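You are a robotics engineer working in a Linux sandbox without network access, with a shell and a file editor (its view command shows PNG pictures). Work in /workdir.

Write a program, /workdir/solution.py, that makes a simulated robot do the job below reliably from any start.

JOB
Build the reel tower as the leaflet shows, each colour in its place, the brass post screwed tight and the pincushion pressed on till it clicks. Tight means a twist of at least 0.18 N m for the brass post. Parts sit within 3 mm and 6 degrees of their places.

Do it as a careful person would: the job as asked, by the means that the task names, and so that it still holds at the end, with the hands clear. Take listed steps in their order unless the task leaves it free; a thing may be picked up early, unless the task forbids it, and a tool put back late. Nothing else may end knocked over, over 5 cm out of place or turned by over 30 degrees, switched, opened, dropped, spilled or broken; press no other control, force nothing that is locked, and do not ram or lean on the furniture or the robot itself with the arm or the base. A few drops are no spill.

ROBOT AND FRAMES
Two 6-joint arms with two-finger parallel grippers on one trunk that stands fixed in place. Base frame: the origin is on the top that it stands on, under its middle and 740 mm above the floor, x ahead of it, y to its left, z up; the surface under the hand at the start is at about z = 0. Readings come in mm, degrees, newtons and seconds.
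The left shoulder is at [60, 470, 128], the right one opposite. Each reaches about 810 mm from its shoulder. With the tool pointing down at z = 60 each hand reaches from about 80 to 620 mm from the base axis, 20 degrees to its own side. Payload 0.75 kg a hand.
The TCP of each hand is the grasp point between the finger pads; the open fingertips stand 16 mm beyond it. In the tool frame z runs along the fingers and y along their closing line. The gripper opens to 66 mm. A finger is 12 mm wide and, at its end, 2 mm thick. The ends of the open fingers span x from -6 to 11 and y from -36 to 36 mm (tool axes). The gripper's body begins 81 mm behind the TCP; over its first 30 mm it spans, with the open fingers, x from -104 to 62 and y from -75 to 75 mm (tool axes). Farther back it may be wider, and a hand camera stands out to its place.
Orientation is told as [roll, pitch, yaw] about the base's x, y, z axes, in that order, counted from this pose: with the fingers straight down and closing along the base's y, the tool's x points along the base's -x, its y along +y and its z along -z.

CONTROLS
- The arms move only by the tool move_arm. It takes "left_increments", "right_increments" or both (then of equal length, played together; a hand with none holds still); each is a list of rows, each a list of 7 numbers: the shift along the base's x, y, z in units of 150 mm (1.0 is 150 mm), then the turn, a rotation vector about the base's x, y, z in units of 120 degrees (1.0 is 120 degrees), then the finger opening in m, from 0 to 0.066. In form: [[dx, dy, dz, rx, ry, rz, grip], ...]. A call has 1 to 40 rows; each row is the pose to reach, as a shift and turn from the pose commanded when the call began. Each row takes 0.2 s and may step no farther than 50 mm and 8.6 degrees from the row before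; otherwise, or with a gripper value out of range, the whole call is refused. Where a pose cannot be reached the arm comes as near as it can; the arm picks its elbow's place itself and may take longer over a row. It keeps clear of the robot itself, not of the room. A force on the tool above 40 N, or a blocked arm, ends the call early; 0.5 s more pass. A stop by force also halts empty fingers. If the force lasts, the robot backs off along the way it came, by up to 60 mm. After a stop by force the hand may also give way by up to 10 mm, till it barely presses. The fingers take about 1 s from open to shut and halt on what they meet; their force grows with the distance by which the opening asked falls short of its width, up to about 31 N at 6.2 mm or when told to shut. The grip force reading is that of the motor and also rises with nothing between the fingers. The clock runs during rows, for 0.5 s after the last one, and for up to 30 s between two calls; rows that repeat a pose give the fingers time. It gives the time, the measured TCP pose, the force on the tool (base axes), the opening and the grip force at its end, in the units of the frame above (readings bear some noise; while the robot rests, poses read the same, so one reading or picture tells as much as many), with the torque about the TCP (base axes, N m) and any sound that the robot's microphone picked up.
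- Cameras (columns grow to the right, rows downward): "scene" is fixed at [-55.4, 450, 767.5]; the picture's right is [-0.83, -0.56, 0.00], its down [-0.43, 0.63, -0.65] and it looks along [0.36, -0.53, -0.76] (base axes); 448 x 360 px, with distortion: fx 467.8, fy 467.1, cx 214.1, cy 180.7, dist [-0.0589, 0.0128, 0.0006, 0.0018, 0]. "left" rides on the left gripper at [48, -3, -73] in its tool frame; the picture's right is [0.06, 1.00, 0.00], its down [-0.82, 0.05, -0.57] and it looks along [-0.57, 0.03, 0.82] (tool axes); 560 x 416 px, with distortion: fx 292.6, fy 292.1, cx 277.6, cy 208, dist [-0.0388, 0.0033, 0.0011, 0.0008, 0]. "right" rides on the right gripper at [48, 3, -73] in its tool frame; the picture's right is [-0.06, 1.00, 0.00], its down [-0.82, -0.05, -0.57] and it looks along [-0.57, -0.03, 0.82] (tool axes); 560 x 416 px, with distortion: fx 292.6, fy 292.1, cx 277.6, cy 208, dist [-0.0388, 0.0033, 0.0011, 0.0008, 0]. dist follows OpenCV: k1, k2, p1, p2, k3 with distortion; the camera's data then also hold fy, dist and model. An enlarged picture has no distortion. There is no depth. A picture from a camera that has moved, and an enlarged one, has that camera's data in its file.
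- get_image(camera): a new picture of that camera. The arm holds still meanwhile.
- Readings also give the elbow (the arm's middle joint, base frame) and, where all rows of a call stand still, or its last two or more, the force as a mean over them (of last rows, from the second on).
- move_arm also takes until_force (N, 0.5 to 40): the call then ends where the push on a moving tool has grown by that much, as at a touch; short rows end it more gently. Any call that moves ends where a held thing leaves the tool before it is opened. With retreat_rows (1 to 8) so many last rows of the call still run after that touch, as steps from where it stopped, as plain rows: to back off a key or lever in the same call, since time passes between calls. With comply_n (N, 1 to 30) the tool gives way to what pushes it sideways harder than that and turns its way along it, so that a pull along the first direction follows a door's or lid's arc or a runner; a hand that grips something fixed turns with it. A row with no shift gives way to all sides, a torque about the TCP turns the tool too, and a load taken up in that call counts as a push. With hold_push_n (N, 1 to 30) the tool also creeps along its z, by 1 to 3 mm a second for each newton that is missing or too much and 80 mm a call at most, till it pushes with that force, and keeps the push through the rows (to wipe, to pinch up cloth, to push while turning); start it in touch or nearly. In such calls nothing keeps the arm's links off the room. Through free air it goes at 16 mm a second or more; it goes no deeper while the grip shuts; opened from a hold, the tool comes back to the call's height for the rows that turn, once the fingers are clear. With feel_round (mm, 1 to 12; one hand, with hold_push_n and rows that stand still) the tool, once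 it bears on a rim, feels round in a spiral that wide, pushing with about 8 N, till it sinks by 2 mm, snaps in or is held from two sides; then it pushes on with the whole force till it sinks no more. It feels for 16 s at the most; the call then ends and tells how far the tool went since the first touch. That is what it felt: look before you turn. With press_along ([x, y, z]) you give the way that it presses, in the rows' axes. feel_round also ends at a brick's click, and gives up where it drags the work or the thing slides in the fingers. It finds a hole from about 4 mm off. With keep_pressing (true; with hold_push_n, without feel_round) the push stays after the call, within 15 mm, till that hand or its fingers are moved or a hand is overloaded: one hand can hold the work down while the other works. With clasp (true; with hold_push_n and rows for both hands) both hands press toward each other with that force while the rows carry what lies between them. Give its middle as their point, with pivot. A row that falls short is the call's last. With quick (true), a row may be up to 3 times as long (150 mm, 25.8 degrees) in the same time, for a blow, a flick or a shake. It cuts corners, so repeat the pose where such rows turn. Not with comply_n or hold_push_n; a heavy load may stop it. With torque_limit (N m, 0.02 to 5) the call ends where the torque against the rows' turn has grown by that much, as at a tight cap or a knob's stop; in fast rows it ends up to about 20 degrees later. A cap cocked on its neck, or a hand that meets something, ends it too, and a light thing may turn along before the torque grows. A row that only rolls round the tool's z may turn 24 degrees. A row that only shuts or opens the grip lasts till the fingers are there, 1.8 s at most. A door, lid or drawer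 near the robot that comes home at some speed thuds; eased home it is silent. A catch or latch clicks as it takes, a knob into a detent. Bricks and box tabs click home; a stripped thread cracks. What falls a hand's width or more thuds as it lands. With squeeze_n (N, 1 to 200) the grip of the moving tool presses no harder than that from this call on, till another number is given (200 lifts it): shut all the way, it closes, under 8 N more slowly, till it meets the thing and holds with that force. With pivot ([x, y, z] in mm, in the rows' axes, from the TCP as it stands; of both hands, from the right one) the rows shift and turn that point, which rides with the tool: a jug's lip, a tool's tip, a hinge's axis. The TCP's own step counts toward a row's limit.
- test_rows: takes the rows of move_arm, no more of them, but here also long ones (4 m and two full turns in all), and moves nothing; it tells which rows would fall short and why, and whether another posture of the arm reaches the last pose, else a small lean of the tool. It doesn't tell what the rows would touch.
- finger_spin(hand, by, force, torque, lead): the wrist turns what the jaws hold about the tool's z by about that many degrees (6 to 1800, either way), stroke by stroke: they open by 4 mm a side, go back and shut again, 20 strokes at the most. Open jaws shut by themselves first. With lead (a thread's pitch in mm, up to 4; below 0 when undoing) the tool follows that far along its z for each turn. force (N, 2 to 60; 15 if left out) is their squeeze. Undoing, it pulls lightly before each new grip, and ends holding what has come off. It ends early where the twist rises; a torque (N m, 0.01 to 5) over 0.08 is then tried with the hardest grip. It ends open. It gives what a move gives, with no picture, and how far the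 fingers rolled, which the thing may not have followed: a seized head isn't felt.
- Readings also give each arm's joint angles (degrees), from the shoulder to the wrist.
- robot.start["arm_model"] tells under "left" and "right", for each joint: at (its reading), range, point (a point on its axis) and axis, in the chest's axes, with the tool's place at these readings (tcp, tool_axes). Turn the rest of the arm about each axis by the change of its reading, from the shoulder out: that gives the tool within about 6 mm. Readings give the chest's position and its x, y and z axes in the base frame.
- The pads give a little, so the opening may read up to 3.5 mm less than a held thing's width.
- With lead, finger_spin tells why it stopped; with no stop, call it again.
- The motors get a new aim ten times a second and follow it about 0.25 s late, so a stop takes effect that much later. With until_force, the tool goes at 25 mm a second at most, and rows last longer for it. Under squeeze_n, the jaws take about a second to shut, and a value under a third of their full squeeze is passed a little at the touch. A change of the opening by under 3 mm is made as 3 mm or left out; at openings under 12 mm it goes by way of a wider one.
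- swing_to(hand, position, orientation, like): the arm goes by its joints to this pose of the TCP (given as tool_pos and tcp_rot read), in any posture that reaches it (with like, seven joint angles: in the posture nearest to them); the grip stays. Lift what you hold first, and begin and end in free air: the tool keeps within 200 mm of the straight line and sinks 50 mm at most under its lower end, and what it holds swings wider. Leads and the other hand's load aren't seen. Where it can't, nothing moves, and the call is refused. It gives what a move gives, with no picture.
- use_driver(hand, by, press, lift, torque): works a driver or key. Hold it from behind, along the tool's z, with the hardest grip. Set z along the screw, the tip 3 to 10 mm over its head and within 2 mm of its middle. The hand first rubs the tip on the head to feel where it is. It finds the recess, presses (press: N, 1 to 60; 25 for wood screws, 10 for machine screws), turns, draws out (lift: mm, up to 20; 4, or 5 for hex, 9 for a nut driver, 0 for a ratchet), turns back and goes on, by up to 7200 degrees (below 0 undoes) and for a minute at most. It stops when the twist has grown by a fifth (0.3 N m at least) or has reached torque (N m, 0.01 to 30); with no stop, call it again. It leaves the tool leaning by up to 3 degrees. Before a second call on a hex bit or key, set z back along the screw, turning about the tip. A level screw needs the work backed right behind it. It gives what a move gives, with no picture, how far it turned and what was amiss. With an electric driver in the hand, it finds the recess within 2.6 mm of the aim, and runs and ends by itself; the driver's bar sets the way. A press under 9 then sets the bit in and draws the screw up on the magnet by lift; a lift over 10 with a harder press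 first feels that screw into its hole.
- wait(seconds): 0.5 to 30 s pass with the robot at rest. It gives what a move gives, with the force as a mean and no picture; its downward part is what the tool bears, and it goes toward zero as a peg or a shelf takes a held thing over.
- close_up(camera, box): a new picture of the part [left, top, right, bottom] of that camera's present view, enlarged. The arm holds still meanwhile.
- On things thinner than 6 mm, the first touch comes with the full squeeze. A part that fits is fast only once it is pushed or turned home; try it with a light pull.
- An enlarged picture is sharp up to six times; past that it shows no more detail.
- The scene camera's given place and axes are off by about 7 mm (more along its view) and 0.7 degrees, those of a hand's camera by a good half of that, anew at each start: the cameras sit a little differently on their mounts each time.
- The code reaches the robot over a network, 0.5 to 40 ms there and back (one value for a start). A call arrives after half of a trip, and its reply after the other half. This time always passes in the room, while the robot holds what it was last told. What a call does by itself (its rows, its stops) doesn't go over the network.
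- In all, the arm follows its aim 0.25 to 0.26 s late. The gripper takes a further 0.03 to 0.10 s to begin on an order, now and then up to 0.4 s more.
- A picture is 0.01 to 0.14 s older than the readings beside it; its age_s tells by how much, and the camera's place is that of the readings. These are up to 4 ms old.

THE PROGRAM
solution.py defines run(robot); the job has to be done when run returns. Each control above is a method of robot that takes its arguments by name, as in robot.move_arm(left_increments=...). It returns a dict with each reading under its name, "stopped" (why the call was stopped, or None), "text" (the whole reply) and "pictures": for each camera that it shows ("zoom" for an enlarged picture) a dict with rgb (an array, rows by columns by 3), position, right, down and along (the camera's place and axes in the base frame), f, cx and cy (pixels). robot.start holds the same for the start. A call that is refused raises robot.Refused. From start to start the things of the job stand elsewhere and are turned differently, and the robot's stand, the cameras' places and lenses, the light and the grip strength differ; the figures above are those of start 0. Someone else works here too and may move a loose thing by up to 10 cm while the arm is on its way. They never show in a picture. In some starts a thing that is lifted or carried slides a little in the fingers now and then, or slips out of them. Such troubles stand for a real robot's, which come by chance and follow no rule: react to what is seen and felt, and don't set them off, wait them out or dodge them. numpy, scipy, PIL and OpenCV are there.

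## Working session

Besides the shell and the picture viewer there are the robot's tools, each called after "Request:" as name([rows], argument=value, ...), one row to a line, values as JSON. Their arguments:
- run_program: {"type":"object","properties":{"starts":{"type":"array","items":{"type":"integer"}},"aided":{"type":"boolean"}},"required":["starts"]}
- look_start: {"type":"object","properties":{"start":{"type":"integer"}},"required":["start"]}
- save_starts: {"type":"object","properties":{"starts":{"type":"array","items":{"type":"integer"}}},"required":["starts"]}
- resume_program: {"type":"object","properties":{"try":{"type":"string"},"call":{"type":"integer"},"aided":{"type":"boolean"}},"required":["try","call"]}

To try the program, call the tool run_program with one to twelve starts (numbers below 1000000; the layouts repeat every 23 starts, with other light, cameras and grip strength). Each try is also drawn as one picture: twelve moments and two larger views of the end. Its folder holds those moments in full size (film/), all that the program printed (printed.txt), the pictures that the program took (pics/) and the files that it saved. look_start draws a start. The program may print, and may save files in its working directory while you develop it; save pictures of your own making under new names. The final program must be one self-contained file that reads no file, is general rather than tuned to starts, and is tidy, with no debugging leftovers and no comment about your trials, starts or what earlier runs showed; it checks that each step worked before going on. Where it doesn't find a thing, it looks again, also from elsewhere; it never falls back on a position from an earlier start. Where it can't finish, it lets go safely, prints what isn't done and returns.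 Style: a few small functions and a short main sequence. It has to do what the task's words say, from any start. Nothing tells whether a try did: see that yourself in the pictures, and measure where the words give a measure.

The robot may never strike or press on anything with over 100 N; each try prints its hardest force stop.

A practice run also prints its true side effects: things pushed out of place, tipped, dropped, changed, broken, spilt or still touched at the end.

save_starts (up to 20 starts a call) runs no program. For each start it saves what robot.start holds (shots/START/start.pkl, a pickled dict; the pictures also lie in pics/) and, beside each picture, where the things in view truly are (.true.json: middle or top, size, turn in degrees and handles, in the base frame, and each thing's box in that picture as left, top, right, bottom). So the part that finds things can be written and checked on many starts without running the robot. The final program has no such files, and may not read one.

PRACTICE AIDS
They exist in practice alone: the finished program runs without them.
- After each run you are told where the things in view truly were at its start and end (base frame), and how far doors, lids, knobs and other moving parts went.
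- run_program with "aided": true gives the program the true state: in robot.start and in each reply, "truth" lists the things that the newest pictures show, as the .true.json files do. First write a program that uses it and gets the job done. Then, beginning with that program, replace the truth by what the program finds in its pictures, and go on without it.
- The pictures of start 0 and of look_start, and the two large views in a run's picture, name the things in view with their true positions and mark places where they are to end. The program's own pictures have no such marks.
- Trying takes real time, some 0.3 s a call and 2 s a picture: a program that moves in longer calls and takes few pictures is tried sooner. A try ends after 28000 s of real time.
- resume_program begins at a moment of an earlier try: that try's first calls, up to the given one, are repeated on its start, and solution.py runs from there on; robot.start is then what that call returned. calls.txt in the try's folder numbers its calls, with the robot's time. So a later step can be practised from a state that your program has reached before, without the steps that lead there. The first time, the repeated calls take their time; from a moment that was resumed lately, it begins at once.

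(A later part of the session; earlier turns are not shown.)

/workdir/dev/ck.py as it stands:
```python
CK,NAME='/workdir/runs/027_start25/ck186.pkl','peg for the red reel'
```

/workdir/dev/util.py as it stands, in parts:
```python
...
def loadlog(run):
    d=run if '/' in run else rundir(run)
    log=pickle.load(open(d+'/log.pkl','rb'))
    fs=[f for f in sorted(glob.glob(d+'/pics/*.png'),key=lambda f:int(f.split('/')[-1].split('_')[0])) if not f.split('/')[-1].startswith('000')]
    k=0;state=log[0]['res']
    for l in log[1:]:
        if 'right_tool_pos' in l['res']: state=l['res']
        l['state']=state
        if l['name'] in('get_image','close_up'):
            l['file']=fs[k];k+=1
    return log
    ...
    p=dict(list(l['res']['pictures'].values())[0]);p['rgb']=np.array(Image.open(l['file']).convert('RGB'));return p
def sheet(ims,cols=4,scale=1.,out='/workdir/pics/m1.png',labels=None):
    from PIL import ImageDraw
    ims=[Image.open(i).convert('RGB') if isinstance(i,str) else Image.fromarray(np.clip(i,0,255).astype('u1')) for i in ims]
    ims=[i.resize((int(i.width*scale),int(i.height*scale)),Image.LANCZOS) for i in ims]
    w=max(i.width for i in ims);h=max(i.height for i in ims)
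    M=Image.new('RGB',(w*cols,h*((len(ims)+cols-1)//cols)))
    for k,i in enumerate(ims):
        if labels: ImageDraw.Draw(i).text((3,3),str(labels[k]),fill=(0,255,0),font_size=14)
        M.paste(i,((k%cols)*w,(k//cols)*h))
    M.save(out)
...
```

Request:
run_program(starts=[112,113,114,115,116,117,118,119,120,121,122,123])

```text
start 112: the program ran to its end; ended at 1127 s after 946 calls; force stops 0; side effects: none; picture: runs/033_start112/film.png
truly, at the start (base frame, mm): reel peg middle [255.0, 200.0, 40.0], turned -90.0 degrees; silk reel middle [347.0, -270.0, 31.0], turned 75.0 degrees; reel peg middle [255.0, 152.0, 40.0], turned -90.0 degrees; silk reel middle [212.0, -509.0, 31.0], turned 134.0 degrees; reel peg middle [255.0, 104.0, 40.0], turned -90.0 degrees; silk reel middle [409.0, -355.0, 31.0], turned -64.0 degrees; reel peg middle [255.0, 56.0, 40.0], turned -90.0 degrees; reel peg middle [310.0, 200.0, 40.0], turned -90.0 degrees; silk reel middle [229.0, -411.0, 31.0], turned -179.0 degrees; reel peg middle [310.0, 152.0, 40.0], turned -90.0 degrees; silk reel middle [365.0, -440.0, 31.0], turned 149.0 degrees; reel peg middle [310.0, 104.0, 40.0], turned -90.0 degrees; silk reel middle [141.0, -32.0, 13.0], turned 93.0 degrees; reel peg middle [310.0, 56.0, 40.0], turned -90.0 degrees; silk reel middle [454.0, -142.0, 31.0], turned 168.0 degrees; tower column middle [456.0, -227.0, 67.0], turned -20.0 degrees
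truly, at the end (base frame, mm): silk reel middle [247.0, -81.0, 55.0], turned 90.0 degrees; reel peg middle [368.0, -120.0, 50.0], turned -124.0 degrees; silk reel middle [320.0, -55.0, 55.0], turned -133.0 degrees; reel peg middle [321.0, -183.0, 50.0], turned -103.0 degrees; silk reel middle [368.0, -120.0, 55.0], turned -33.0 degrees; reel peg middle [337.0, -120.0, 142.0], turned 5.0 degrees; silk reel middle [320.0, -183.0, 55.0], turned 179.0 degrees; silk reel middle [246.0, -160.0, 55.0], turned -148.0 degrees; silk reel middle [282.0, -87.0, 144.0], turned -107.0 degrees; reel peg middle [282.0, -87.0, 142.0], turned -92.0 degrees; silk reel middle [336.0, -120.0, 144.0], turned 103.0 degrees; silk reel middle [282.0, -151.0, 144.0], turned -164.0 degrees; tower column middle [300.0, -119.0, 78.0], turned 30.0 degrees; upper tier middle [296.0, -128.0, 115.0], turned 150.0 degrees; brass post middle [300.0, -119.0, 152.0], turned -81.0 degrees; tower pincushion middle [300.0, -119.0, 190.0], turned 9.0 degrees
Trying again: the right arm was stopped: stopped in row 3 (right hand): the held thing left the tool; the commanded pose is now the measured one.
The tower is built.

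start 113: the program ran to its end; ended at 1080 s after 879 calls; force stops 0; side effects: none; picture: runs/033_start113/film.png
truly, at the start (base frame, mm): reel peg middle [255.0, 200.0, 40.0], turned -90.0 degrees; silk reel middle [418.0, -177.0, 31.0], turned -42.0 degrees; reel peg middle [255.0, 152.0, 40.0], turned -90.0 degrees; silk reel middle [203.0, -241.0, 31.0], turned -83.0 degrees; reel peg middle [255.0, 104.0, 40.0], turned -90.0 degrees; silk reel middle [399.0, -462.0, 31.0], turned -89.0 degrees; reel peg middle [255.0, 56.0, 40.0], turned -90.0 degrees; silk reel middle [275.0, -335.0, 31.0], turned -80.0 degrees; reel peg middle [310.0, 200.0, 40.0], turned -90.0 degrees; silk reel middle [242.0, -285.0, 31.0], turned -70.0 degrees; reel peg middle [310.0, 152.0, 40.0], turned -90.0 degrees; silk reel middle [490.0, -385.0, 31.0], turned -173.0 degrees; reel peg middle [310.0, 104.0, 40.0], turned -90.0 degrees; silk reel middle [206.0, -481.0, 31.0], turned 172.0 degrees; reel peg middle [310.0, 56.0, 40.0], turned -90.0 degrees; silk reel middle [481.0, -213.0, 31.0], turned 137.0 degrees
truly, at the end (base frame, mm): silk reel middle [246.0, -81.0, 55.0], turned -13.0 degrees; reel peg middle [367.0, -120.0, 50.0], turned -124.0 degrees; silk reel middle [322.0, -56.0, 55.0], turned -85.0 degrees; reel peg middle [321.0, -184.0, 50.0], turned -123.0 degrees; silk reel middle [367.0, -120.0, 55.0], turned -45.0 degrees; reel peg middle [338.0, -120.0, 142.0], turned 11.0 degrees; silk reel middle [320.0, -184.0, 55.0], turned -21.0 degrees; silk reel middle [247.0, -158.0, 55.0], turned -101.0 degrees; reel peg middle [246.0, -158.0, 50.0], turned 9.0 degrees; silk reel middle [283.0, -86.0, 144.0], turned -144.0 degrees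; reel peg middle [283.0, -86.0, 142.0], turned -94.0 degrees; silk reel middle [338.0, -120.0, 144.0], turned 170.0 degrees; reel peg middle [282.0, -151.0, 142.0], turned -89.0 degrees; silk reel middle [282.0, -150.0, 144.0], turned 165.0 degrees; tower column middle [300.0, -119.0, 78.0], turned -90.0 degrees; upper tier middle [296.0, -127.0, 115.0], turned 149.0 degrees
The tower is built.

start 114: the program ran to its end; ended at 4158 s after 2850 calls; force stops 0; side effects: none; picture: runs/033_start114/film.png
truly, at the start (base frame, mm): reel peg middle [255.0, 200.0, 40.0], turned -90.0 degrees; silk reel middle [483.0, -52.0, 31.0], turned 60.0 degrees; reel peg middle [255.0, 152.0, 40.0], turned -90.0 degrees; silk reel middle [177.0, -163.0, 31.0], turned -150.0 degrees; reel peg middle [255.0, 104.0, 40.0], turned -90.0 degrees; silk reel middle [323.0, -549.0, 13.0], turned -4.0 degrees; reel peg middle [255.0, 56.0, 40.0], turned -90.0 degrees; silk reel middle [217.0, -439.0, 31.0], turned 72.0 degrees; reel peg middle [310.0, 200.0, 40.0], turned -90.0 degrees; silk reel middle [140.0, -173.0, 13.0], turned 90.0 degrees; reel peg middle [310.0, 152.0, 40.0], turned -90.0 degrees; silk reel middle [481.0, -415.0, 31.0], turned 24.0 degrees; reel peg middle [310.0, 104.0, 40.0], turned -90.0 degrees; silk reel middle [265.0, -426.0, 31.0], turned -136.0 degrees; reel peg middle [310.0, 56.0, 40.0], turned -90.0 degrees; silk reel middle [483.0, -215.0, 31.0], turned 92.0 degrees
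truly, at the end (base frame, mm): reel peg middle [321.0, -56.0, 50.0], turned -102.0 degrees; silk reel middle [246.0, -79.0, 55.0], turned 74.0 degrees; reel peg middle [367.0, -120.0, 50.0], turned -122.0 degrees; silk reel middle [322.0, -55.0, 55.0], turned -121.0 degrees; silk reel middle [367.0, -121.0, 55.0], turned -105.0 degrees; reel peg middle [338.0, -121.0, 142.0], turned 25.0 degrees; silk reel middle [321.0, -183.0, 55.0], turned 119.0 degrees; reel peg middle [246.0, -80.0, 50.0], turned -101.0 degrees; silk reel middle [245.0, -159.0, 55.0], turned -104.0 degrees; reel peg middle [246.0, -159.0, 50.0], turned 2.0 degrees; silk reel middle [481.0, -415.0, 31.0], turned 24.0 degrees; reel peg middle [305.0, -102.0, 126.0], turned -121.0 degrees; silk reel middle [265.0, -426.0, 31.0], turned -136.0 degrees; reel peg middle [281.0, -151.0, 142.0], turned -89.0 degrees; silk reel middle [483.0, -215.0, 31.0], turned 92.0 degrees; tower column middle [300.0, -119.0, 78.0], turned 29.0 degrees
Trying again: the yellow reel cannot be lined up with its seat.
Trying again: the peg for the purple reel is not seen where it was put.
Trying again: the peg for the purple reel is not to be found.
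Trying again: the peg for the purple reel is not to be found.
Trying again: the peg for the purple reel is not to be found.
Trying again: the peg for the purple reel is not to be found.
Trying again: the peg for the purple reel is not to be found.
Trying again: the peg for the purple reel is not to be found.
Trying again: the peg for the purple reel is not to be found.
Trying again: the peg for the purple reel is not to be found.
Stopping: the peg for the purple reel cannot be fitted.
Not fitted: peg for the purple reel, white reel, pink reel, purple reel, pincushion.

start 115: the program ran to its end; ended at 4408 s after 2889 calls; force stops 0; side effects: none; picture: runs/033_start115/film.png
truly, at the start (base frame, mm): reel peg middle [255.0, 200.0, 40.0], turned -90.0 degrees; silk reel middle [428.0, -194.0, 31.0], turned -130.0 degrees; reel peg middle [255.0, 152.0, 40.0], turned -90.0 degrees; silk reel middle [136.0, -147.0, 13.0], turned -88.0 degrees; reel peg middle [255.0, 104.0, 40.0], turned -90.0 degrees; silk reel middle [483.0, -383.0, 31.0], turned 60.0 degrees; reel peg middle [255.0, 56.0, 40.0], turned -90.0 degrees; silk reel middle [189.0, 34.0, 31.0], turned 8.0 degrees; reel peg middle [310.0, 200.0, 40.0], turned -90.0 degrees; reel peg middle [310.0, 152.0, 40.0], turned -90.0 degrees; silk reel middle [356.0, -478.0, 31.0], turned 115.0 degrees; reel peg middle [310.0, 104.0, 40.0], turned -90.0 degrees; silk reel middle [253.0, -505.0, 31.0], turned -154.0 degrees; reel peg middle [310.0, 56.0, 40.0], turned -90.0 degrees; silk reel middle [427.0, -338.0, 31.0], turned -175.0 degrees; tower column middle [414.0, -98.0, 67.0], turned 0.0 degrees
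truly, at the end (base frame, mm): reel peg middle [321.0, -56.0, 50.0], turned -90.0 degrees; silk reel middle [246.0, -79.0, 55.0], turned -130.0 degrees; reel peg middle [367.0, -119.0, 50.0], turned -123.0 degrees; silk reel middle [321.0, -56.0, 55.0], turned 31.0 degrees; reel peg middle [321.0, -183.0, 50.0], turned -121.0 degrees; silk reel middle [368.0, -119.0, 55.0], turned 30.0 degrees; reel peg middle [337.0, -119.0, 142.0], turned 29.0 degrees; silk reel middle [321.0, -183.0, 55.0], turned -6.0 degrees; reel peg middle [246.0, -80.0, 50.0], turned -105.0 degrees; silk reel middle [246.0, -158.0, 55.0], turned -76.0 degrees; reel peg middle [246.0, -159.0, 50.0], turned 12.0 degrees; silk reel middle [356.0, -478.0, 31.0], turned 115.0 degrees; reel peg middle [281.0, -87.0, 142.0], turned -105.0 degrees; silk reel middle [253.0, -505.0, 31.0], turned -154.0 degrees; reel peg middle [286.0, -144.0, 148.0], turned -84.0 degrees; silk reel middle [427.0, -338.0, 31.0], turned -175.0 degrees
Trying again: the peg for the white reel is not seen where it was put.
Trying again: the peg for the white reel is not where it was.
Trying again: the fingers missed the peg for the white reel.
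Trying again: the fingers missed the peg for the white reel.
Trying again: the peg for the white reel is not where it was.
Trying again: the peg for the white reel is not where it was.
Trying again: the peg for the white reel is not to be found.
Trying again: the peg for the white reel is not to be found.
Trying again: the peg for the white reel is not to be found.
Stopping: the peg for the white reel cannot be fitted.
Not fitted: peg for the white reel, white reel, pink reel, purple reel, pincushion.

start 116: the program ran to its end; ended at 1057 s after 830 calls; force stops 0; side effects: none; picture: runs/033_start116/film.png
truly, at the start (base frame, mm): reel peg middle [255.0, 300.0, 40.0], turned -90.0 degrees; silk reel middle [495.0, -46.0, 31.0], turned -34.0 degrees; reel peg middle [255.0, 252.0, 40.0], turned -90.0 degrees; silk reel middle [275.0, -458.0, 13.0], turned -177.0 degrees; reel peg middle [255.0, 204.0, 40.0], turned -90.0 degrees; silk reel middle [450.0, -296.0, 31.0], turned 123.0 degrees; reel peg middle [255.0, 156.0, 40.0], turned -90.0 degrees; silk reel middle [240.0, 122.0, 31.0], turned 64.0 degrees; reel peg middle [310.0, 300.0, 40.0], turned -90.0 degrees; silk reel middle [192.0, -406.0, 31.0], turned 66.0 degrees; reel peg middle [310.0, 252.0, 40.0], turned -90.0 degrees; silk reel middle [315.0, -286.0, 31.0], turned -90.0 degrees; reel peg middle [310.0, 204.0, 40.0], turned -90.0 degrees; silk reel middle [243.0, -276.0, 31.0], turned -23.0 degrees; reel peg middle [310.0, 156.0, 40.0], turned -90.0 degrees; silk reel middle [299.0, 100.0, 31.0], turned -38.0 degrees
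truly, at the end (base frame, mm): reel peg middle [321.0, 44.0, 50.0], turned -103.0 degrees; silk reel middle [246.0, 21.0, 55.0], turned -3.0 degrees; reel peg middle [367.0, -20.0, 50.0], turned -34.0 degrees; silk reel middle [321.0, 45.0, 55.0], turned 31.0 degrees; silk reel middle [366.0, -20.0, 55.0], turned 153.0 degrees; reel peg middle [337.0, -20.0, 142.0], turned -19.0 degrees; silk reel middle [246.0, -59.0, 55.0], turned 142.0 degrees; silk reel middle [281.0, 13.0, 144.0], turned -180.0 degrees; reel peg middle [282.0, 13.0, 142.0], turned -106.0 degrees; silk reel middle [338.0, -19.0, 144.0], turned -69.0 degrees; reel peg middle [282.0, -52.0, 142.0], turned -90.0 degrees; silk reel middle [282.0, -52.0, 144.0], turned -82.0 degrees; tower column middle [300.0, -20.0, 78.0], turned 151.0 degrees; upper tier middle [295.0, -28.0, 115.0], turned 150.0 degrees; brass post middle [300.0, -20.0, 152.0], turned 92.0 degrees; tower pincushion middle [300.0, -20.0, 190.0], turned -42.0 degrees
The tower is built.

start 117: the program ran to its end; ended at 1041 s after 847 calls; force stops 0; side effects: none; picture: runs/033_start117/film.png
truly, at the start (base frame, mm): reel peg middle [255.0, 200.0, 40.0], turned -90.0 degrees; silk reel middle [285.0, -3.0, 31.0], turned 35.0 degrees; reel peg middle [255.0, 152.0, 40.0], turned -90.0 degrees; silk reel middle [131.0, -243.0, 13.0], turned -83.0 degrees; reel peg middle [255.0, 104.0, 40.0], turned -90.0 degrees; silk reel middle [385.0, -482.0, 31.0], turned -14.0 degrees; reel peg middle [255.0, 56.0, 40.0], turned -90.0 degrees; silk reel middle [179.0, -73.0, 31.0], turned -30.0 degrees; reel peg middle [310.0, 200.0, 40.0], turned -90.0 degrees; silk reel middle [217.0, -438.0, 31.0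], turned -172.0 degrees; reel peg middle [310.0, 152.0, 40.0], turned -90.0 degrees; silk reel middle [418.0, -390.0, 31.0], turned 55.0 degrees; reel peg middle [310.0, 104.0, 40.0], turned -90.0 degrees; silk reel middle [220.0, -502.0, 31.0], turned 28.0 degrees; reel peg middle [310.0, 56.0, 40.0], turned -90.0 degrees; silk reel middle [470.0, -282.0, 31.0], turned -18.0 degrees
truly, at the end (base frame, mm): reel peg middle [321.0, -56.0, 50.0], turned -101.0 degrees; silk reel middle [247.0, -80.0, 55.0], turned 16.0 degrees; reel peg middle [368.0, -120.0, 50.0], turned -124.0 degrees; silk reel middle [321.0, -57.0, 55.0], turned 120.0 degrees; silk reel middle [368.0, -120.0, 55.0], turned 31.0 degrees; reel peg middle [338.0, -120.0, 142.0], turned 14.0 degrees; silk reel middle [321.0, -183.0, 55.0], turned -60.0 degrees; reel peg middle [247.0, -80.0, 50.0], turned -124.0 degrees; silk reel middle [245.0, -159.0, 55.0], turned -129.0 degrees; reel peg middle [246.0, -159.0, 50.0], turned 13.0 degrees; silk reel middle [281.0, -88.0, 144.0], turned 161.0 degrees; reel peg middle [282.0, -88.0, 142.0], turned -92.0 degrees; silk reel middle [337.0, -120.0, 144.0], turned 43.0 degrees; reel peg middle [282.0, -152.0, 142.0], turned -88.0 degrees; silk reel middle [282.0, -151.0, 144.0], turned 15.0 degrees; tower column middle [300.0, -120.0, 78.0], turned 30.0 degrees
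Trying again: the left arm was stopped: stopped in row 3 (left hand): the held thing left the tool; the commanded pose is now the measured one.
Trying again: the right arm was stopped: stopped in row 3 (right hand): the held thing left the tool; the commanded pose is now the measured one.
The tower is built.

start 118: the program ran to its end; ended at 1081 s after 902 calls; force stops 0; side effects: none; picture: runs/033_start118/film.png
truly, at the start (base frame, mm): reel peg middle [255.0, 200.0, 40.0], turned -90.0 degrees; silk reel middle [283.0, -2.0, 31.0], turned 54.0 degrees; reel peg middle [255.0, 152.0, 40.0], turned -90.0 degrees; silk reel middle [271.0, -468.0, 31.0], turned -40.0 degrees; reel peg middle [255.0, 104.0, 40.0], turned -90.0 degrees; silk reel middle [321.0, -466.0, 31.0], turned 8.0 degrees; reel peg middle [255.0, 56.0, 40.0], turned -90.0 degrees; silk reel middle [183.0, -433.0, 31.0], turned 136.0 degrees; reel peg middle [310.0, 200.0, 40.0], turned -90.0 degrees; reel peg middle [310.0, 152.0, 40.0], turned -90.0 degrees; silk reel middle [387.0, -479.0, 31.0], turned 6.0 degrees; reel peg middle [310.0, 104.0, 40.0], turned -90.0 degrees; silk reel middle [210.0, -238.0, 31.0], turned -74.0 degrees; reel peg middle [310.0, 56.0, 40.0], turned -90.0 degrees; silk reel middle [431.0, -71.0, 31.0], turned 143.0 degrees; tower column middle [417.0, -197.0, 67.0], turned 108.0 degrees
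truly, at the end (base frame, mm): reel peg middle [321.0, -56.0, 50.0], turned -92.0 degrees; silk reel middle [247.0, -79.0, 55.0], turned 39.0 degrees; reel peg middle [367.0, -120.0, 50.0], turned -122.0 degrees; silk reel middle [321.0, -55.0, 55.0], turned 19.0 degrees; reel peg middle [321.0, -183.0, 50.0], turned -102.0 degrees; silk reel middle [368.0, -120.0, 55.0], turned 52.0 degrees; reel peg middle [337.0, -120.0, 142.0], turned 10.0 degrees; silk reel middle [321.0, -183.0, 55.0], turned -165.0 degrees; silk reel middle [247.0, -159.0, 55.0], turned 116.0 degrees; silk reel middle [282.0, -87.0, 144.0], turned 132.0 degrees; reel peg middle [282.0, -88.0, 142.0], turned -97.0 degrees; silk reel middle [338.0, -119.0, 144.0], turned -167.0 degrees; reel peg middle [282.0, -151.0, 142.0], turned -90.0 degrees; silk reel middle [282.0, -151.0, 144.0], turned 139.0 degrees; tower column middle [300.0, -120.0, 78.0], turned 152.0 degrees; upper tier middle [310.0, -120.0, 115.0], turned -91.0 degrees
The tower is built.

start 119: the program ran to its end; ended at 1057 s after 871 calls; force stops 0; side effects: none; picture: runs/033_start119/film.png
truly, at the start (base frame, mm): reel peg middle [255.0, 200.0, 40.0], turned -90.0 degrees; silk reel middle [413.0, -125.0, 31.0], turned 11.0 degrees; reel peg middle [255.0, 152.0, 40.0], turned -90.0 degrees; silk reel middle [199.0, -507.0, 31.0], turned 136.0 degrees; reel peg middle [255.0, 104.0, 40.0], turned -90.0 degrees; silk reel middle [350.0, -461.0, 31.0], turned -135.0 degrees; reel peg middle [255.0, 56.0, 40.0], turned -90.0 degrees; silk reel middle [127.0, -289.0, 22.0], turned 135.0 degrees; reel peg middle [310.0, 200.0, 40.0], turned -90.0 degrees; silk reel middle [243.0,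 -363.0, 31.0], turned -162.0 degrees; reel peg middle [310.0, 152.0, 40.0], turned -90.0 degrees; silk reel middle [295.0, -489.0, 31.0], turned 168.0 degrees; reel peg middle [310.0, 104.0, 40.0], turned -90.0 degrees; reel peg middle [310.0, 56.0, 40.0], turned -90.0 degrees; silk reel middle [310.0, 18.0, 31.0], turned 146.0 degrees; tower column middle [448.0, 16.0, 67.0], turned -95.0 degrees
truly, at the end (base frame, mm): reel peg middle [321.0, -56.0, 50.0], turned -91.0 degrees; silk reel middle [247.0, -80.0, 55.0], turned 71.0 degrees; reel peg middle [367.0, -120.0, 50.0], turned -121.0 degrees; silk reel middle [321.0, -56.0, 55.0], turned -89.0 degrees; reel peg middle [321.0, -183.0, 50.0], turned -123.0 degrees; silk reel middle [368.0, -120.0, 55.0], turned -105.0 degrees; reel peg middle [338.0, -120.0, 142.0], turned 14.0 degrees; silk reel middle [321.0, -183.0, 55.0], turned 0.0 degrees; silk reel middle [246.0, -159.0, 55.0], turned 167.0 degrees; silk reel middle [283.0, -87.0, 144.0], turned -74.0 degrees; reel peg middle [282.0, -87.0, 142.0], turned -93.0 degrees; silk reel middle [338.0, -120.0, 144.0], turned -7.0 degrees; reel peg middle [282.0, -151.0, 142.0], turned -106.0 degrees; silk reel middle [282.0, -151.0, 144.0], turned 131.0 degrees; tower column middle [300.0, -120.0, 78.0], turned -89.0 degrees; upper tier middle [296.0, -111.0, 115.0], turned 29.0 degrees
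The tower is built.

start 120: the program ran to its end; ended at 1148 s after 924 calls; force stops 0; side effects: none; picture: runs/033_start120/film.png
truly, at the start (base frame, mm): reel peg middle [255.0, 200.0, 40.0], turned -90.0 degrees; silk reel middle [427.0, -233.0, 31.0], turned 34.0 degrees; reel peg middle [255.0, 152.0, 40.0], turned -90.0 degrees; silk reel middle [203.0, -483.0, 31.0], turned 75.0 degrees; reel peg middle [255.0, 104.0, 40.0], turned -90.0 degrees; silk reel middle [372.0, -546.0, 13.0], turned 2.0 degrees; reel peg middle [255.0, 56.0, 40.0], turned -90.0 degrees; silk reel middle [161.0, -323.0, 22.0], turned 165.0 degrees; reel peg middle [310.0, 200.0, 40.0], turned -90.0 degrees; silk reel middle [136.0, -232.0, 13.0], turned -85.0 degrees; reel peg middle [310.0, 152.0, 40.0], turned -90.0 degrees; silk reel middle [403.0, -429.0, 31.0], turned -159.0 degrees; reel peg middle [310.0, 104.0, 40.0], turned -90.0 degrees; silk reel middle [259.0, -502.0, 31.0], turned -178.0 degrees; reel peg middle [310.0, 56.0, 40.0], turned -90.0 degrees; silk reel middle [490.0, -247.0, 31.0], turned -16.0 degrees
truly, at the end (base frame, mm): silk reel middle [246.0, -80.0, 55.0], turned 64.0 degrees; reel peg middle [368.0, -120.0, 50.0], turned -124.0 degrees; silk reel middle [322.0, -56.0, 55.0], turned 135.0 degrees; silk reel middle [368.0, -120.0, 55.0], turned 15.0 degrees; reel peg middle [337.0, -120.0, 142.0], turned 11.0 degrees; silk reel middle [321.0, -184.0, 55.0], turned 151.0 degrees; silk reel middle [246.0, -159.0, 55.0], turned -14.0 degrees; silk reel middle [283.0, -87.0, 144.0], turned -41.0 degrees; reel peg middle [283.0, -87.0, 142.0], turned -95.0 degrees; silk reel middle [337.0, -121.0, 144.0],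 turned -164.0 degrees; silk reel middle [281.0, -150.0, 144.0], turned 12.0 degrees; tower column middle [300.0, -120.0, 78.0], turned 150.0 degrees; upper tier middle [310.0, -120.0, 115.0], turned -91.0 degrees; brass post middle [300.0, -120.0, 152.0], turned -46.0 degrees; tower pincushion middle [300.0, -120.0, 190.0], turned -170.0 degrees
Trying again: the tier is not where it was.
The tower is built.

start 121: the program ran to its end; ended at 1159 s after 918 calls; force stops 0; side effects: none; picture: runs/033_start121/film.png
truly, at the start (base frame, mm): reel peg middle [255.0, 200.0, 40.0], turned -90.0 degrees; silk reel middle [317.0, -248.0, 31.0], turned 52.0 degrees; reel peg middle [255.0, 152.0, 40.0], turned -90.0 degrees; silk reel middle [201.0, -387.0, 31.0], turned 1.0 degrees; reel peg middle [255.0, 104.0, 40.0], turned -90.0 degrees; silk reel middle [308.0, -500.0, 31.0], turned -115.0 degrees; reel peg middle [255.0, 56.0, 40.0], turned -90.0 degrees; silk reel middle [225.0, 10.0, 31.0], turned 41.0 degrees; reel peg middle [310.0, 200.0, 40.0], turned -90.0 degrees; silk reel middle [161.0, -339.0, 22.0], turned -116.0 degrees; reel peg middle [310.0, 152.0, 40.0], turned -90.0 degrees; silk reel middle [393.0, -450.0, 31.0], turned -162.0 degrees; reel peg middle [310.0, 104.0, 40.0], turned -90.0 degrees; silk reel middle [124.0, -205.0, 22.0], turned 4.0 degrees; reel peg middle [311.0, 55.0, 40.0], turned -79.0 degrees; silk reel middle [466.0, -187.0, 31.0], turned -158.0 degrees
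truly, at the end (base frame, mm): silk reel middle [246.0, -81.0, 55.0], turned 51.0 degrees; reel peg middle [367.0, -120.0, 50.0], turned -121.0 degrees; silk reel middle [321.0, -57.0, 55.0], turned 31.0 degrees; silk reel middle [367.0, -120.0, 55.0], turned -56.0 degrees; reel peg middle [337.0, -120.0, 142.0], turned 32.0 degrees; silk reel middle [320.0, -184.0, 55.0], turned 27.0 degrees; silk reel middle [246.0, -158.0, 55.0], turned -103.0 degrees; silk reel middle [282.0, -88.0, 144.0], turned -44.0 degrees; reel peg middle [282.0, -87.0, 142.0], turned -107.0 degrees; silk reel middle [336.0, -121.0, 144.0], turned -76.0 degrees; silk reel middle [280.0, -151.0, 144.0], turned -130.0 degrees; tower column middle [300.0, -120.0, 78.0], turned -90.0 degrees; upper tier middle [295.0, -111.0, 115.0], turned 29.0 degrees; brass post middle [300.0, -120.0, 152.0], turned 93.0 degrees; tower pincushion middle [300.0, -120.0, 190.0], turned -171.0 degrees
The tower is built.

start 122: the program ran to its end; ended at 1014 s after 821 calls; force stops 0; side effects: none; picture: runs/033_start122/film.png
truly, at the start (base frame, mm): reel peg middle [255.0, 250.0, 40.0], turned -90.0 degrees; silk reel middle [332.0, -259.0, 31.0], turned -99.0 degrees; reel peg middle [255.0, 202.0, 40.0], turned -90.0 degrees; silk reel middle [176.0, -27.0, 31.0], turned 150.0 degrees; reel peg middle [255.0, 154.0, 40.0], turned -90.0 degrees; silk reel middle [299.0, -484.0, 13.0], turned -2.0 degrees; reel peg middle [255.0, 106.0, 40.0], turned -90.0 degrees; silk reel middle [197.0, -289.0, 31.0], turned 28.0 degrees; reel peg middle [310.0, 250.0, 40.0], turned -90.0 degrees; silk reel middle [178.0, -224.0, 31.0], turned -145.0 degrees; reel peg middle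 [310.0, 202.0, 40.0], turned -90.0 degrees; silk reel middle [441.0, -410.0, 31.0], turned -175.0 degrees; reel peg middle [310.0, 154.0, 40.0], turned -90.0 degrees; silk reel middle [162.0, -145.0, 22.0], turned -87.0 degrees; reel peg middle [310.0, 106.0, 40.0], turned -90.0 degrees; silk reel middle [433.0, -57.0, 31.0], turned 124.0 degrees
truly, at the end (base frame, mm): silk reel middle [247.0, -30.0, 55.0], turned -86.0 degrees; reel peg middle [367.0, -70.0, 50.0], turned -75.0 degrees; silk reel middle [322.0, -7.0, 55.0], turned 179.0 degrees; reel peg middle [321.0, -134.0, 50.0], turned -122.0 degrees; silk reel middle [367.0, -69.0, 55.0], turned 59.0 degrees; reel peg middle [337.0, -70.0, 142.0], turned 0.0 degrees; silk reel middle [321.0, -134.0, 55.0], turned 28.0 degrees; silk reel middle [246.0, -109.0, 55.0], turned -145.0 degrees; reel peg middle [246.0, -109.0, 50.0], turned -91.0 degrees; silk reel middle [282.0, -37.0, 144.0], turned -71.0 degrees; reel peg middle [282.0, -37.0, 142.0], turned -91.0 degrees; silk reel middle [338.0, -69.0, 144.0], turned -148.0 degrees; silk reel middle [282.0, -101.0, 144.0], turned 34.0 degrees; tower column middle [300.0, -70.0, 78.0], turned 150.0 degrees; upper tier middle [296.0, -78.0, 115.0], turned 150.0 degrees; brass post middle [300.0, -70.0, 152.0], turned 127.0 degrees
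Trying again: the yellow reel cannot be lined up with its seat.
The tower is built.

start 123: the program ran to its end; ended at 1162 s after 968 calls; force stops 0; side effects: none; picture: runs/033_start123/film.png
truly, at the start (base frame, mm): reel peg middle [255.0, 200.0, 40.0], turned -90.0 degrees; silk reel middle [457.0, -153.0, 31.0], turned 124.0 degrees; reel peg middle [255.0, 152.0, 40.0], turned -90.0 degrees; silk reel middle [270.0, -463.0, 31.0], turned 11.0 degrees; reel peg middle [255.0, 104.0, 40.0], turned -90.0 degrees; silk reel middle [362.0, -504.0, 31.0], turned -26.0 degrees; reel peg middle [255.0, 56.0, 40.0], turned -90.0 degrees; silk reel middle [249.0, -364.0, 31.0], turned 39.0 degrees; reel peg middle [310.0, 200.0, 40.0], turned -90.0 degrees; silk reel middle [186.0, -214.0, 31.0], turned 81.0 degrees; reel peg middle [310.0, 152.0, 40.0], turned -90.0 degrees; silk reel middle [407.0, -369.0, 31.0], turned -10.0 degrees; reel peg middle [310.0, 104.0, 40.0], turned -90.0 degrees; silk reel middle [200.0, -366.0, 31.0], turned -64.0 degrees; reel peg middle [310.0, 56.0, 40.0], turned -90.0 degrees; silk reel middle [408.0, -247.0, 31.0], turned -59.0 degrees
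truly, at the end (base frame, mm): silk reel middle [247.0, -80.0, 55.0], turned 154.0 degrees; reel peg middle [368.0, -119.0, 50.0], turned -122.0 degrees; silk reel middle [322.0, -55.0, 55.0], turned 72.0 degrees; reel peg middle [321.0, -183.0, 50.0], turned -103.0 degrees; silk reel middle [368.0, -119.0, 55.0], turned 33.0 degrees; reel peg middle [338.0, -119.0, 142.0], turned 11.0 degrees; silk reel middle [321.0, -184.0, 55.0], turned 54.0 degrees; silk reel middle [247.0, -158.0, 55.0], turned 80.0 degrees; reel peg middle [246.0, -158.0, 50.0], turned 13.0 degrees; silk reel middle [283.0, -86.0, 144.0], turned 95.0 degrees; reel peg middle [283.0, -87.0, 142.0], turned -103.0 degrees; silk reel middle [338.0, -118.0, 144.0], turned -95.0 degrees; reel peg middle [282.0, -151.0, 142.0], turned -93.0 degrees; silk reel middle [282.0, -150.0, 144.0], turned -31.0 degrees; tower column middle [301.0, -119.0, 78.0], turned 30.0 degrees; upper tier middle [310.0, -119.0, 115.0], turned -90.0 degrees
Trying again: the tier is not where it was.
The tower is built.
```

```bash
cd /workdir; ls runs/033_start114 | head; ls runs/033_start114/pics | wc -l; ls runs/033_start114/pics | sed -n '1,6p'; sed -n '1,3p' runs/033_start114/calls.txt | cut -c1-200; grep -n "close_up\|get_image" runs/033_start114/calls.txt | wc -l; awk 'NR>690 && NR<800' runs/033_start114/calls.txt | cut -c1-60 | paste - - | head -60
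```

```text
calls.txt
film
film.png
pics
printed.txt
solution.py
1722
000_left.json
000_left.png
000_right.json
000_right.png
000_scene.json
000_scene.png
1 0.8 s swing_to
2 3.7 s move_arm
3 4.4 s swing_to
858
691 871.5 s move_arm	692 872.2 s move_arm
693 873.3 s move_arm	694 874.1 s move_arm
695 874.8 s move_arm	696 875.9 s wait
697 875.9 s close_up	698 876.6 s move_arm
699 877.5 s move_arm	700 878.6 s move_arm
701 879.7 s move_arm	702 880.7 s wait
703 880.7 s close_up	704 882.6 s move_arm
705 883.6 s wait	706 883.7 s get_image
707 883.7 s close_up	708 884.5 s swing_to
709 889.0 s move_arm	710 890.7 s move_arm
711 891.7 s wait	712 891.8 s get_image
713 891.8 s close_up	714 896.5 s move_arm
715 898.2 s move_arm	716 899.2 s wait
717 899.2 s get_image	718 900.7 s move_arm
719 901.7 s wait	720 901.7 s get_image
721 905.5 s move_arm	722 908.2 s move_arm
723 909.2 s wait	724 909.2 s get_image
725 912.9 s move_arm	726 913.9 s wait
727 913.9 s get_image	728 913.9 s close_up
729 915.3 s move_arm	730 916.3 s wait
731 916.3 s get_image	732 916.3 s close_up
733 920.0 s move_arm	734 921.0 s wait
735 921.0 s get_image	736 921.0 s close_up
737 924.4 s move_arm	738 925.4 s wait
739 925.4 s get_image	740 925.4 s close_up
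741 930.6 s move_arm	742 931.6 s wait
743 931.6 s get_image	744 931.6 s close_up
745 935.0 s move_arm	746 936.0 s wait
747 936.0 s get_image	748 936.1 s close_up
749 939.3 s move_arm	750 940.3 s wait
751 940.3 s get_image	752 940.3 s close_up
753 943.6 s move_arm	754 944.6 s wait
755 944.6 s get_image	756 944.6 s close_up
757 947.8 s move_arm	758 948.8 s wait
759 948.8 s get_image	760 948.8 s close_up
761 951.1 s move_arm	762 952.1 s wait
763 952.1 s get_image	764 954.8 s move_arm
765 955.8 s wait	766 955.8 s get_image
767 959.0 s move_arm	768 960.0 s wait
769 960.0 s get_image	770 962.3 s move_arm
771 963.3 s wait	772 963.3 s get_image
773 965.9 s move_arm	774 966.9 s wait
775 966.9 s get_image	776 970.0 s move_arm
777 973.6 s move_arm	778 974.6 s wait
779 974.6 s get_image	780 977.1 s move_arm
781 978.1 s wait	782 978.1 s get_image
783 979.9 s move_arm	784 980.9 s wait
785 980.9 s get_image	786 983.4 s move_arm
787 984.4 s wait	788 984.4 s get_image
789 987.4 s move_arm	790 988.4 s wait
791 988.4 s get_image	792 993.1 s move_arm
793 997.0 s move_arm	794 998.0 s wait
795 998.0 s get_image	796 999.8 s move_arm
797 1000.8 s wait	798 1000.8 s get_image
799 1005.3 s move_arm	
```

```bash
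cd /workdir && cat > dev/pics.py <<'E'
import sys,glob,re,cv2,numpy as np
# usage: pics.py rundir call_a call_b cols scale -> pics/m1.png
d='/workdir/runs/'+sys.argv[1];a,b,cols=map(int,sys.argv[2:5]);s=float(sys.argv[5])
files=sorted(f for f in glob.glob(d+'/pics/*.png') if not f.split('/')[-1].startswith('000'))
files.sort(key=lambda f:int(f.split('/')[-1].split('_')[0]))
calls=[int(l.split()[0]) for l in open(d+'/calls.txt') if 'close_up' in l or 'get_image' in l]
ims=[]
for c,f in zip(calls,files):
    if a<=c<=b:
        im=cv2.resize(cv2.imread(f),(int(560*s),int(416*s)),interpolation=cv2.INTER_AREA);cv2.putText(im,f'{c} {f.split("/")[-1][:-4]}',(3,16),0,.55,(0,255,255),2);ims.append(im)
while len(ims)%cols: ims.append(ims[0]*0)
cv2.imwrite('/workdir/pics/m1.png',np.vstack([np.hstack(ims[k:k+cols]) for k in range(0,len(ims),cols)]));print(len(calls),len(files),len(ims))
E
awk 'NR>660 && NR<692' runs/033_start114/calls.txt | cut -c1-60 | paste - - - -; python3 dev/pics.py 033_start114 676 713 3 .8
```

```text
661 835.8 s move_arm	662 836.5 s move_arm	663 837.5 s wait	664 837.5 s close_up
665 838.2 s move_arm	666 839.1 s move_arm	667 840.2 s move_arm	668 841.4 s move_arm
669 842.4 s wait	670 842.4 s close_up	671 847.1 s move_arm	672 848.2 s move_arm
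673 849.2 s wait	674 849.2 s get_image	675 849.2 s close_up	676 854.0 s move_arm
677 857.7 s move_arm	678 858.7 s wait	679 858.7 s close_up	680 860.4 s move_arm
681 861.5 s move_arm	682 862.7 s move_arm	683 865.7 s move_arm	684 866.7 s wait
685 866.7 s get_image	686 866.7 s close_up	687 868.5 s move_arm	688 869.2 s move_arm
689 869.9 s move_arm	690 870.8 s move_arm	691 871.5 s move_arm	
858 858 9
```

View /workdir/pics/m1.png

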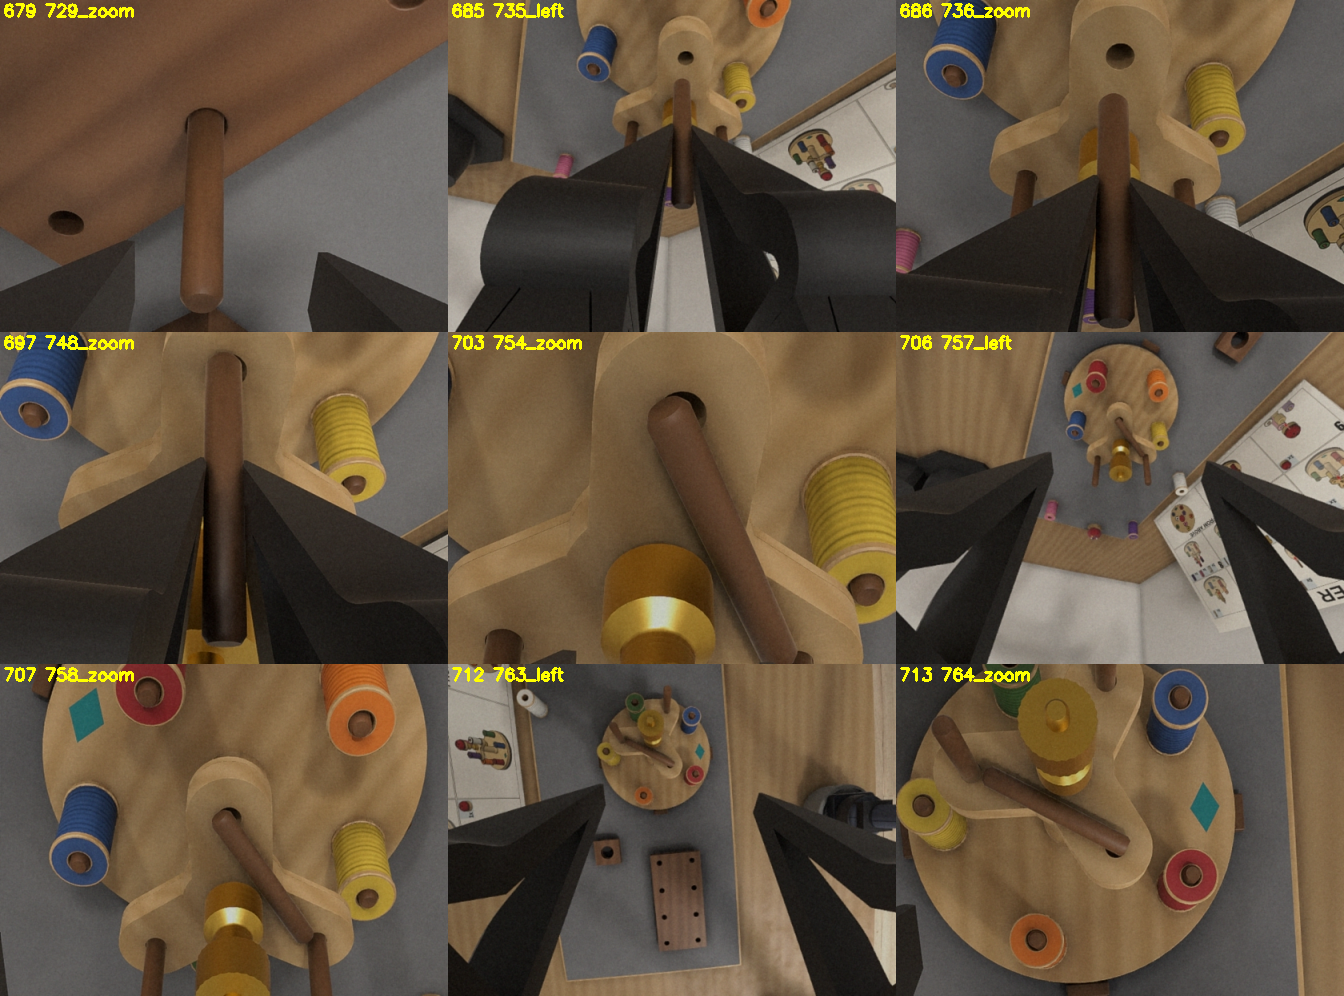

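```bash
cd /workdir && awk 'NR>560 && NR<720 && /close_up|get_image/{printf "%s ",$1}' runs/033_start115/calls.txt; python3 dev/pics.py 033_start115 590 720 8 .3
```

```text
594 597 598 601 610 611 626 632 635 636 639 647 648 654 660 664 665 669 676 677 683 689 692 693 696 699 703 706 707 710 711 714 715 718 719 866 866 40
```

```bash
cd /workdir && python3 dev/pics.py 033_start115 600 640 3 .8
```

```text
866 866 9
```

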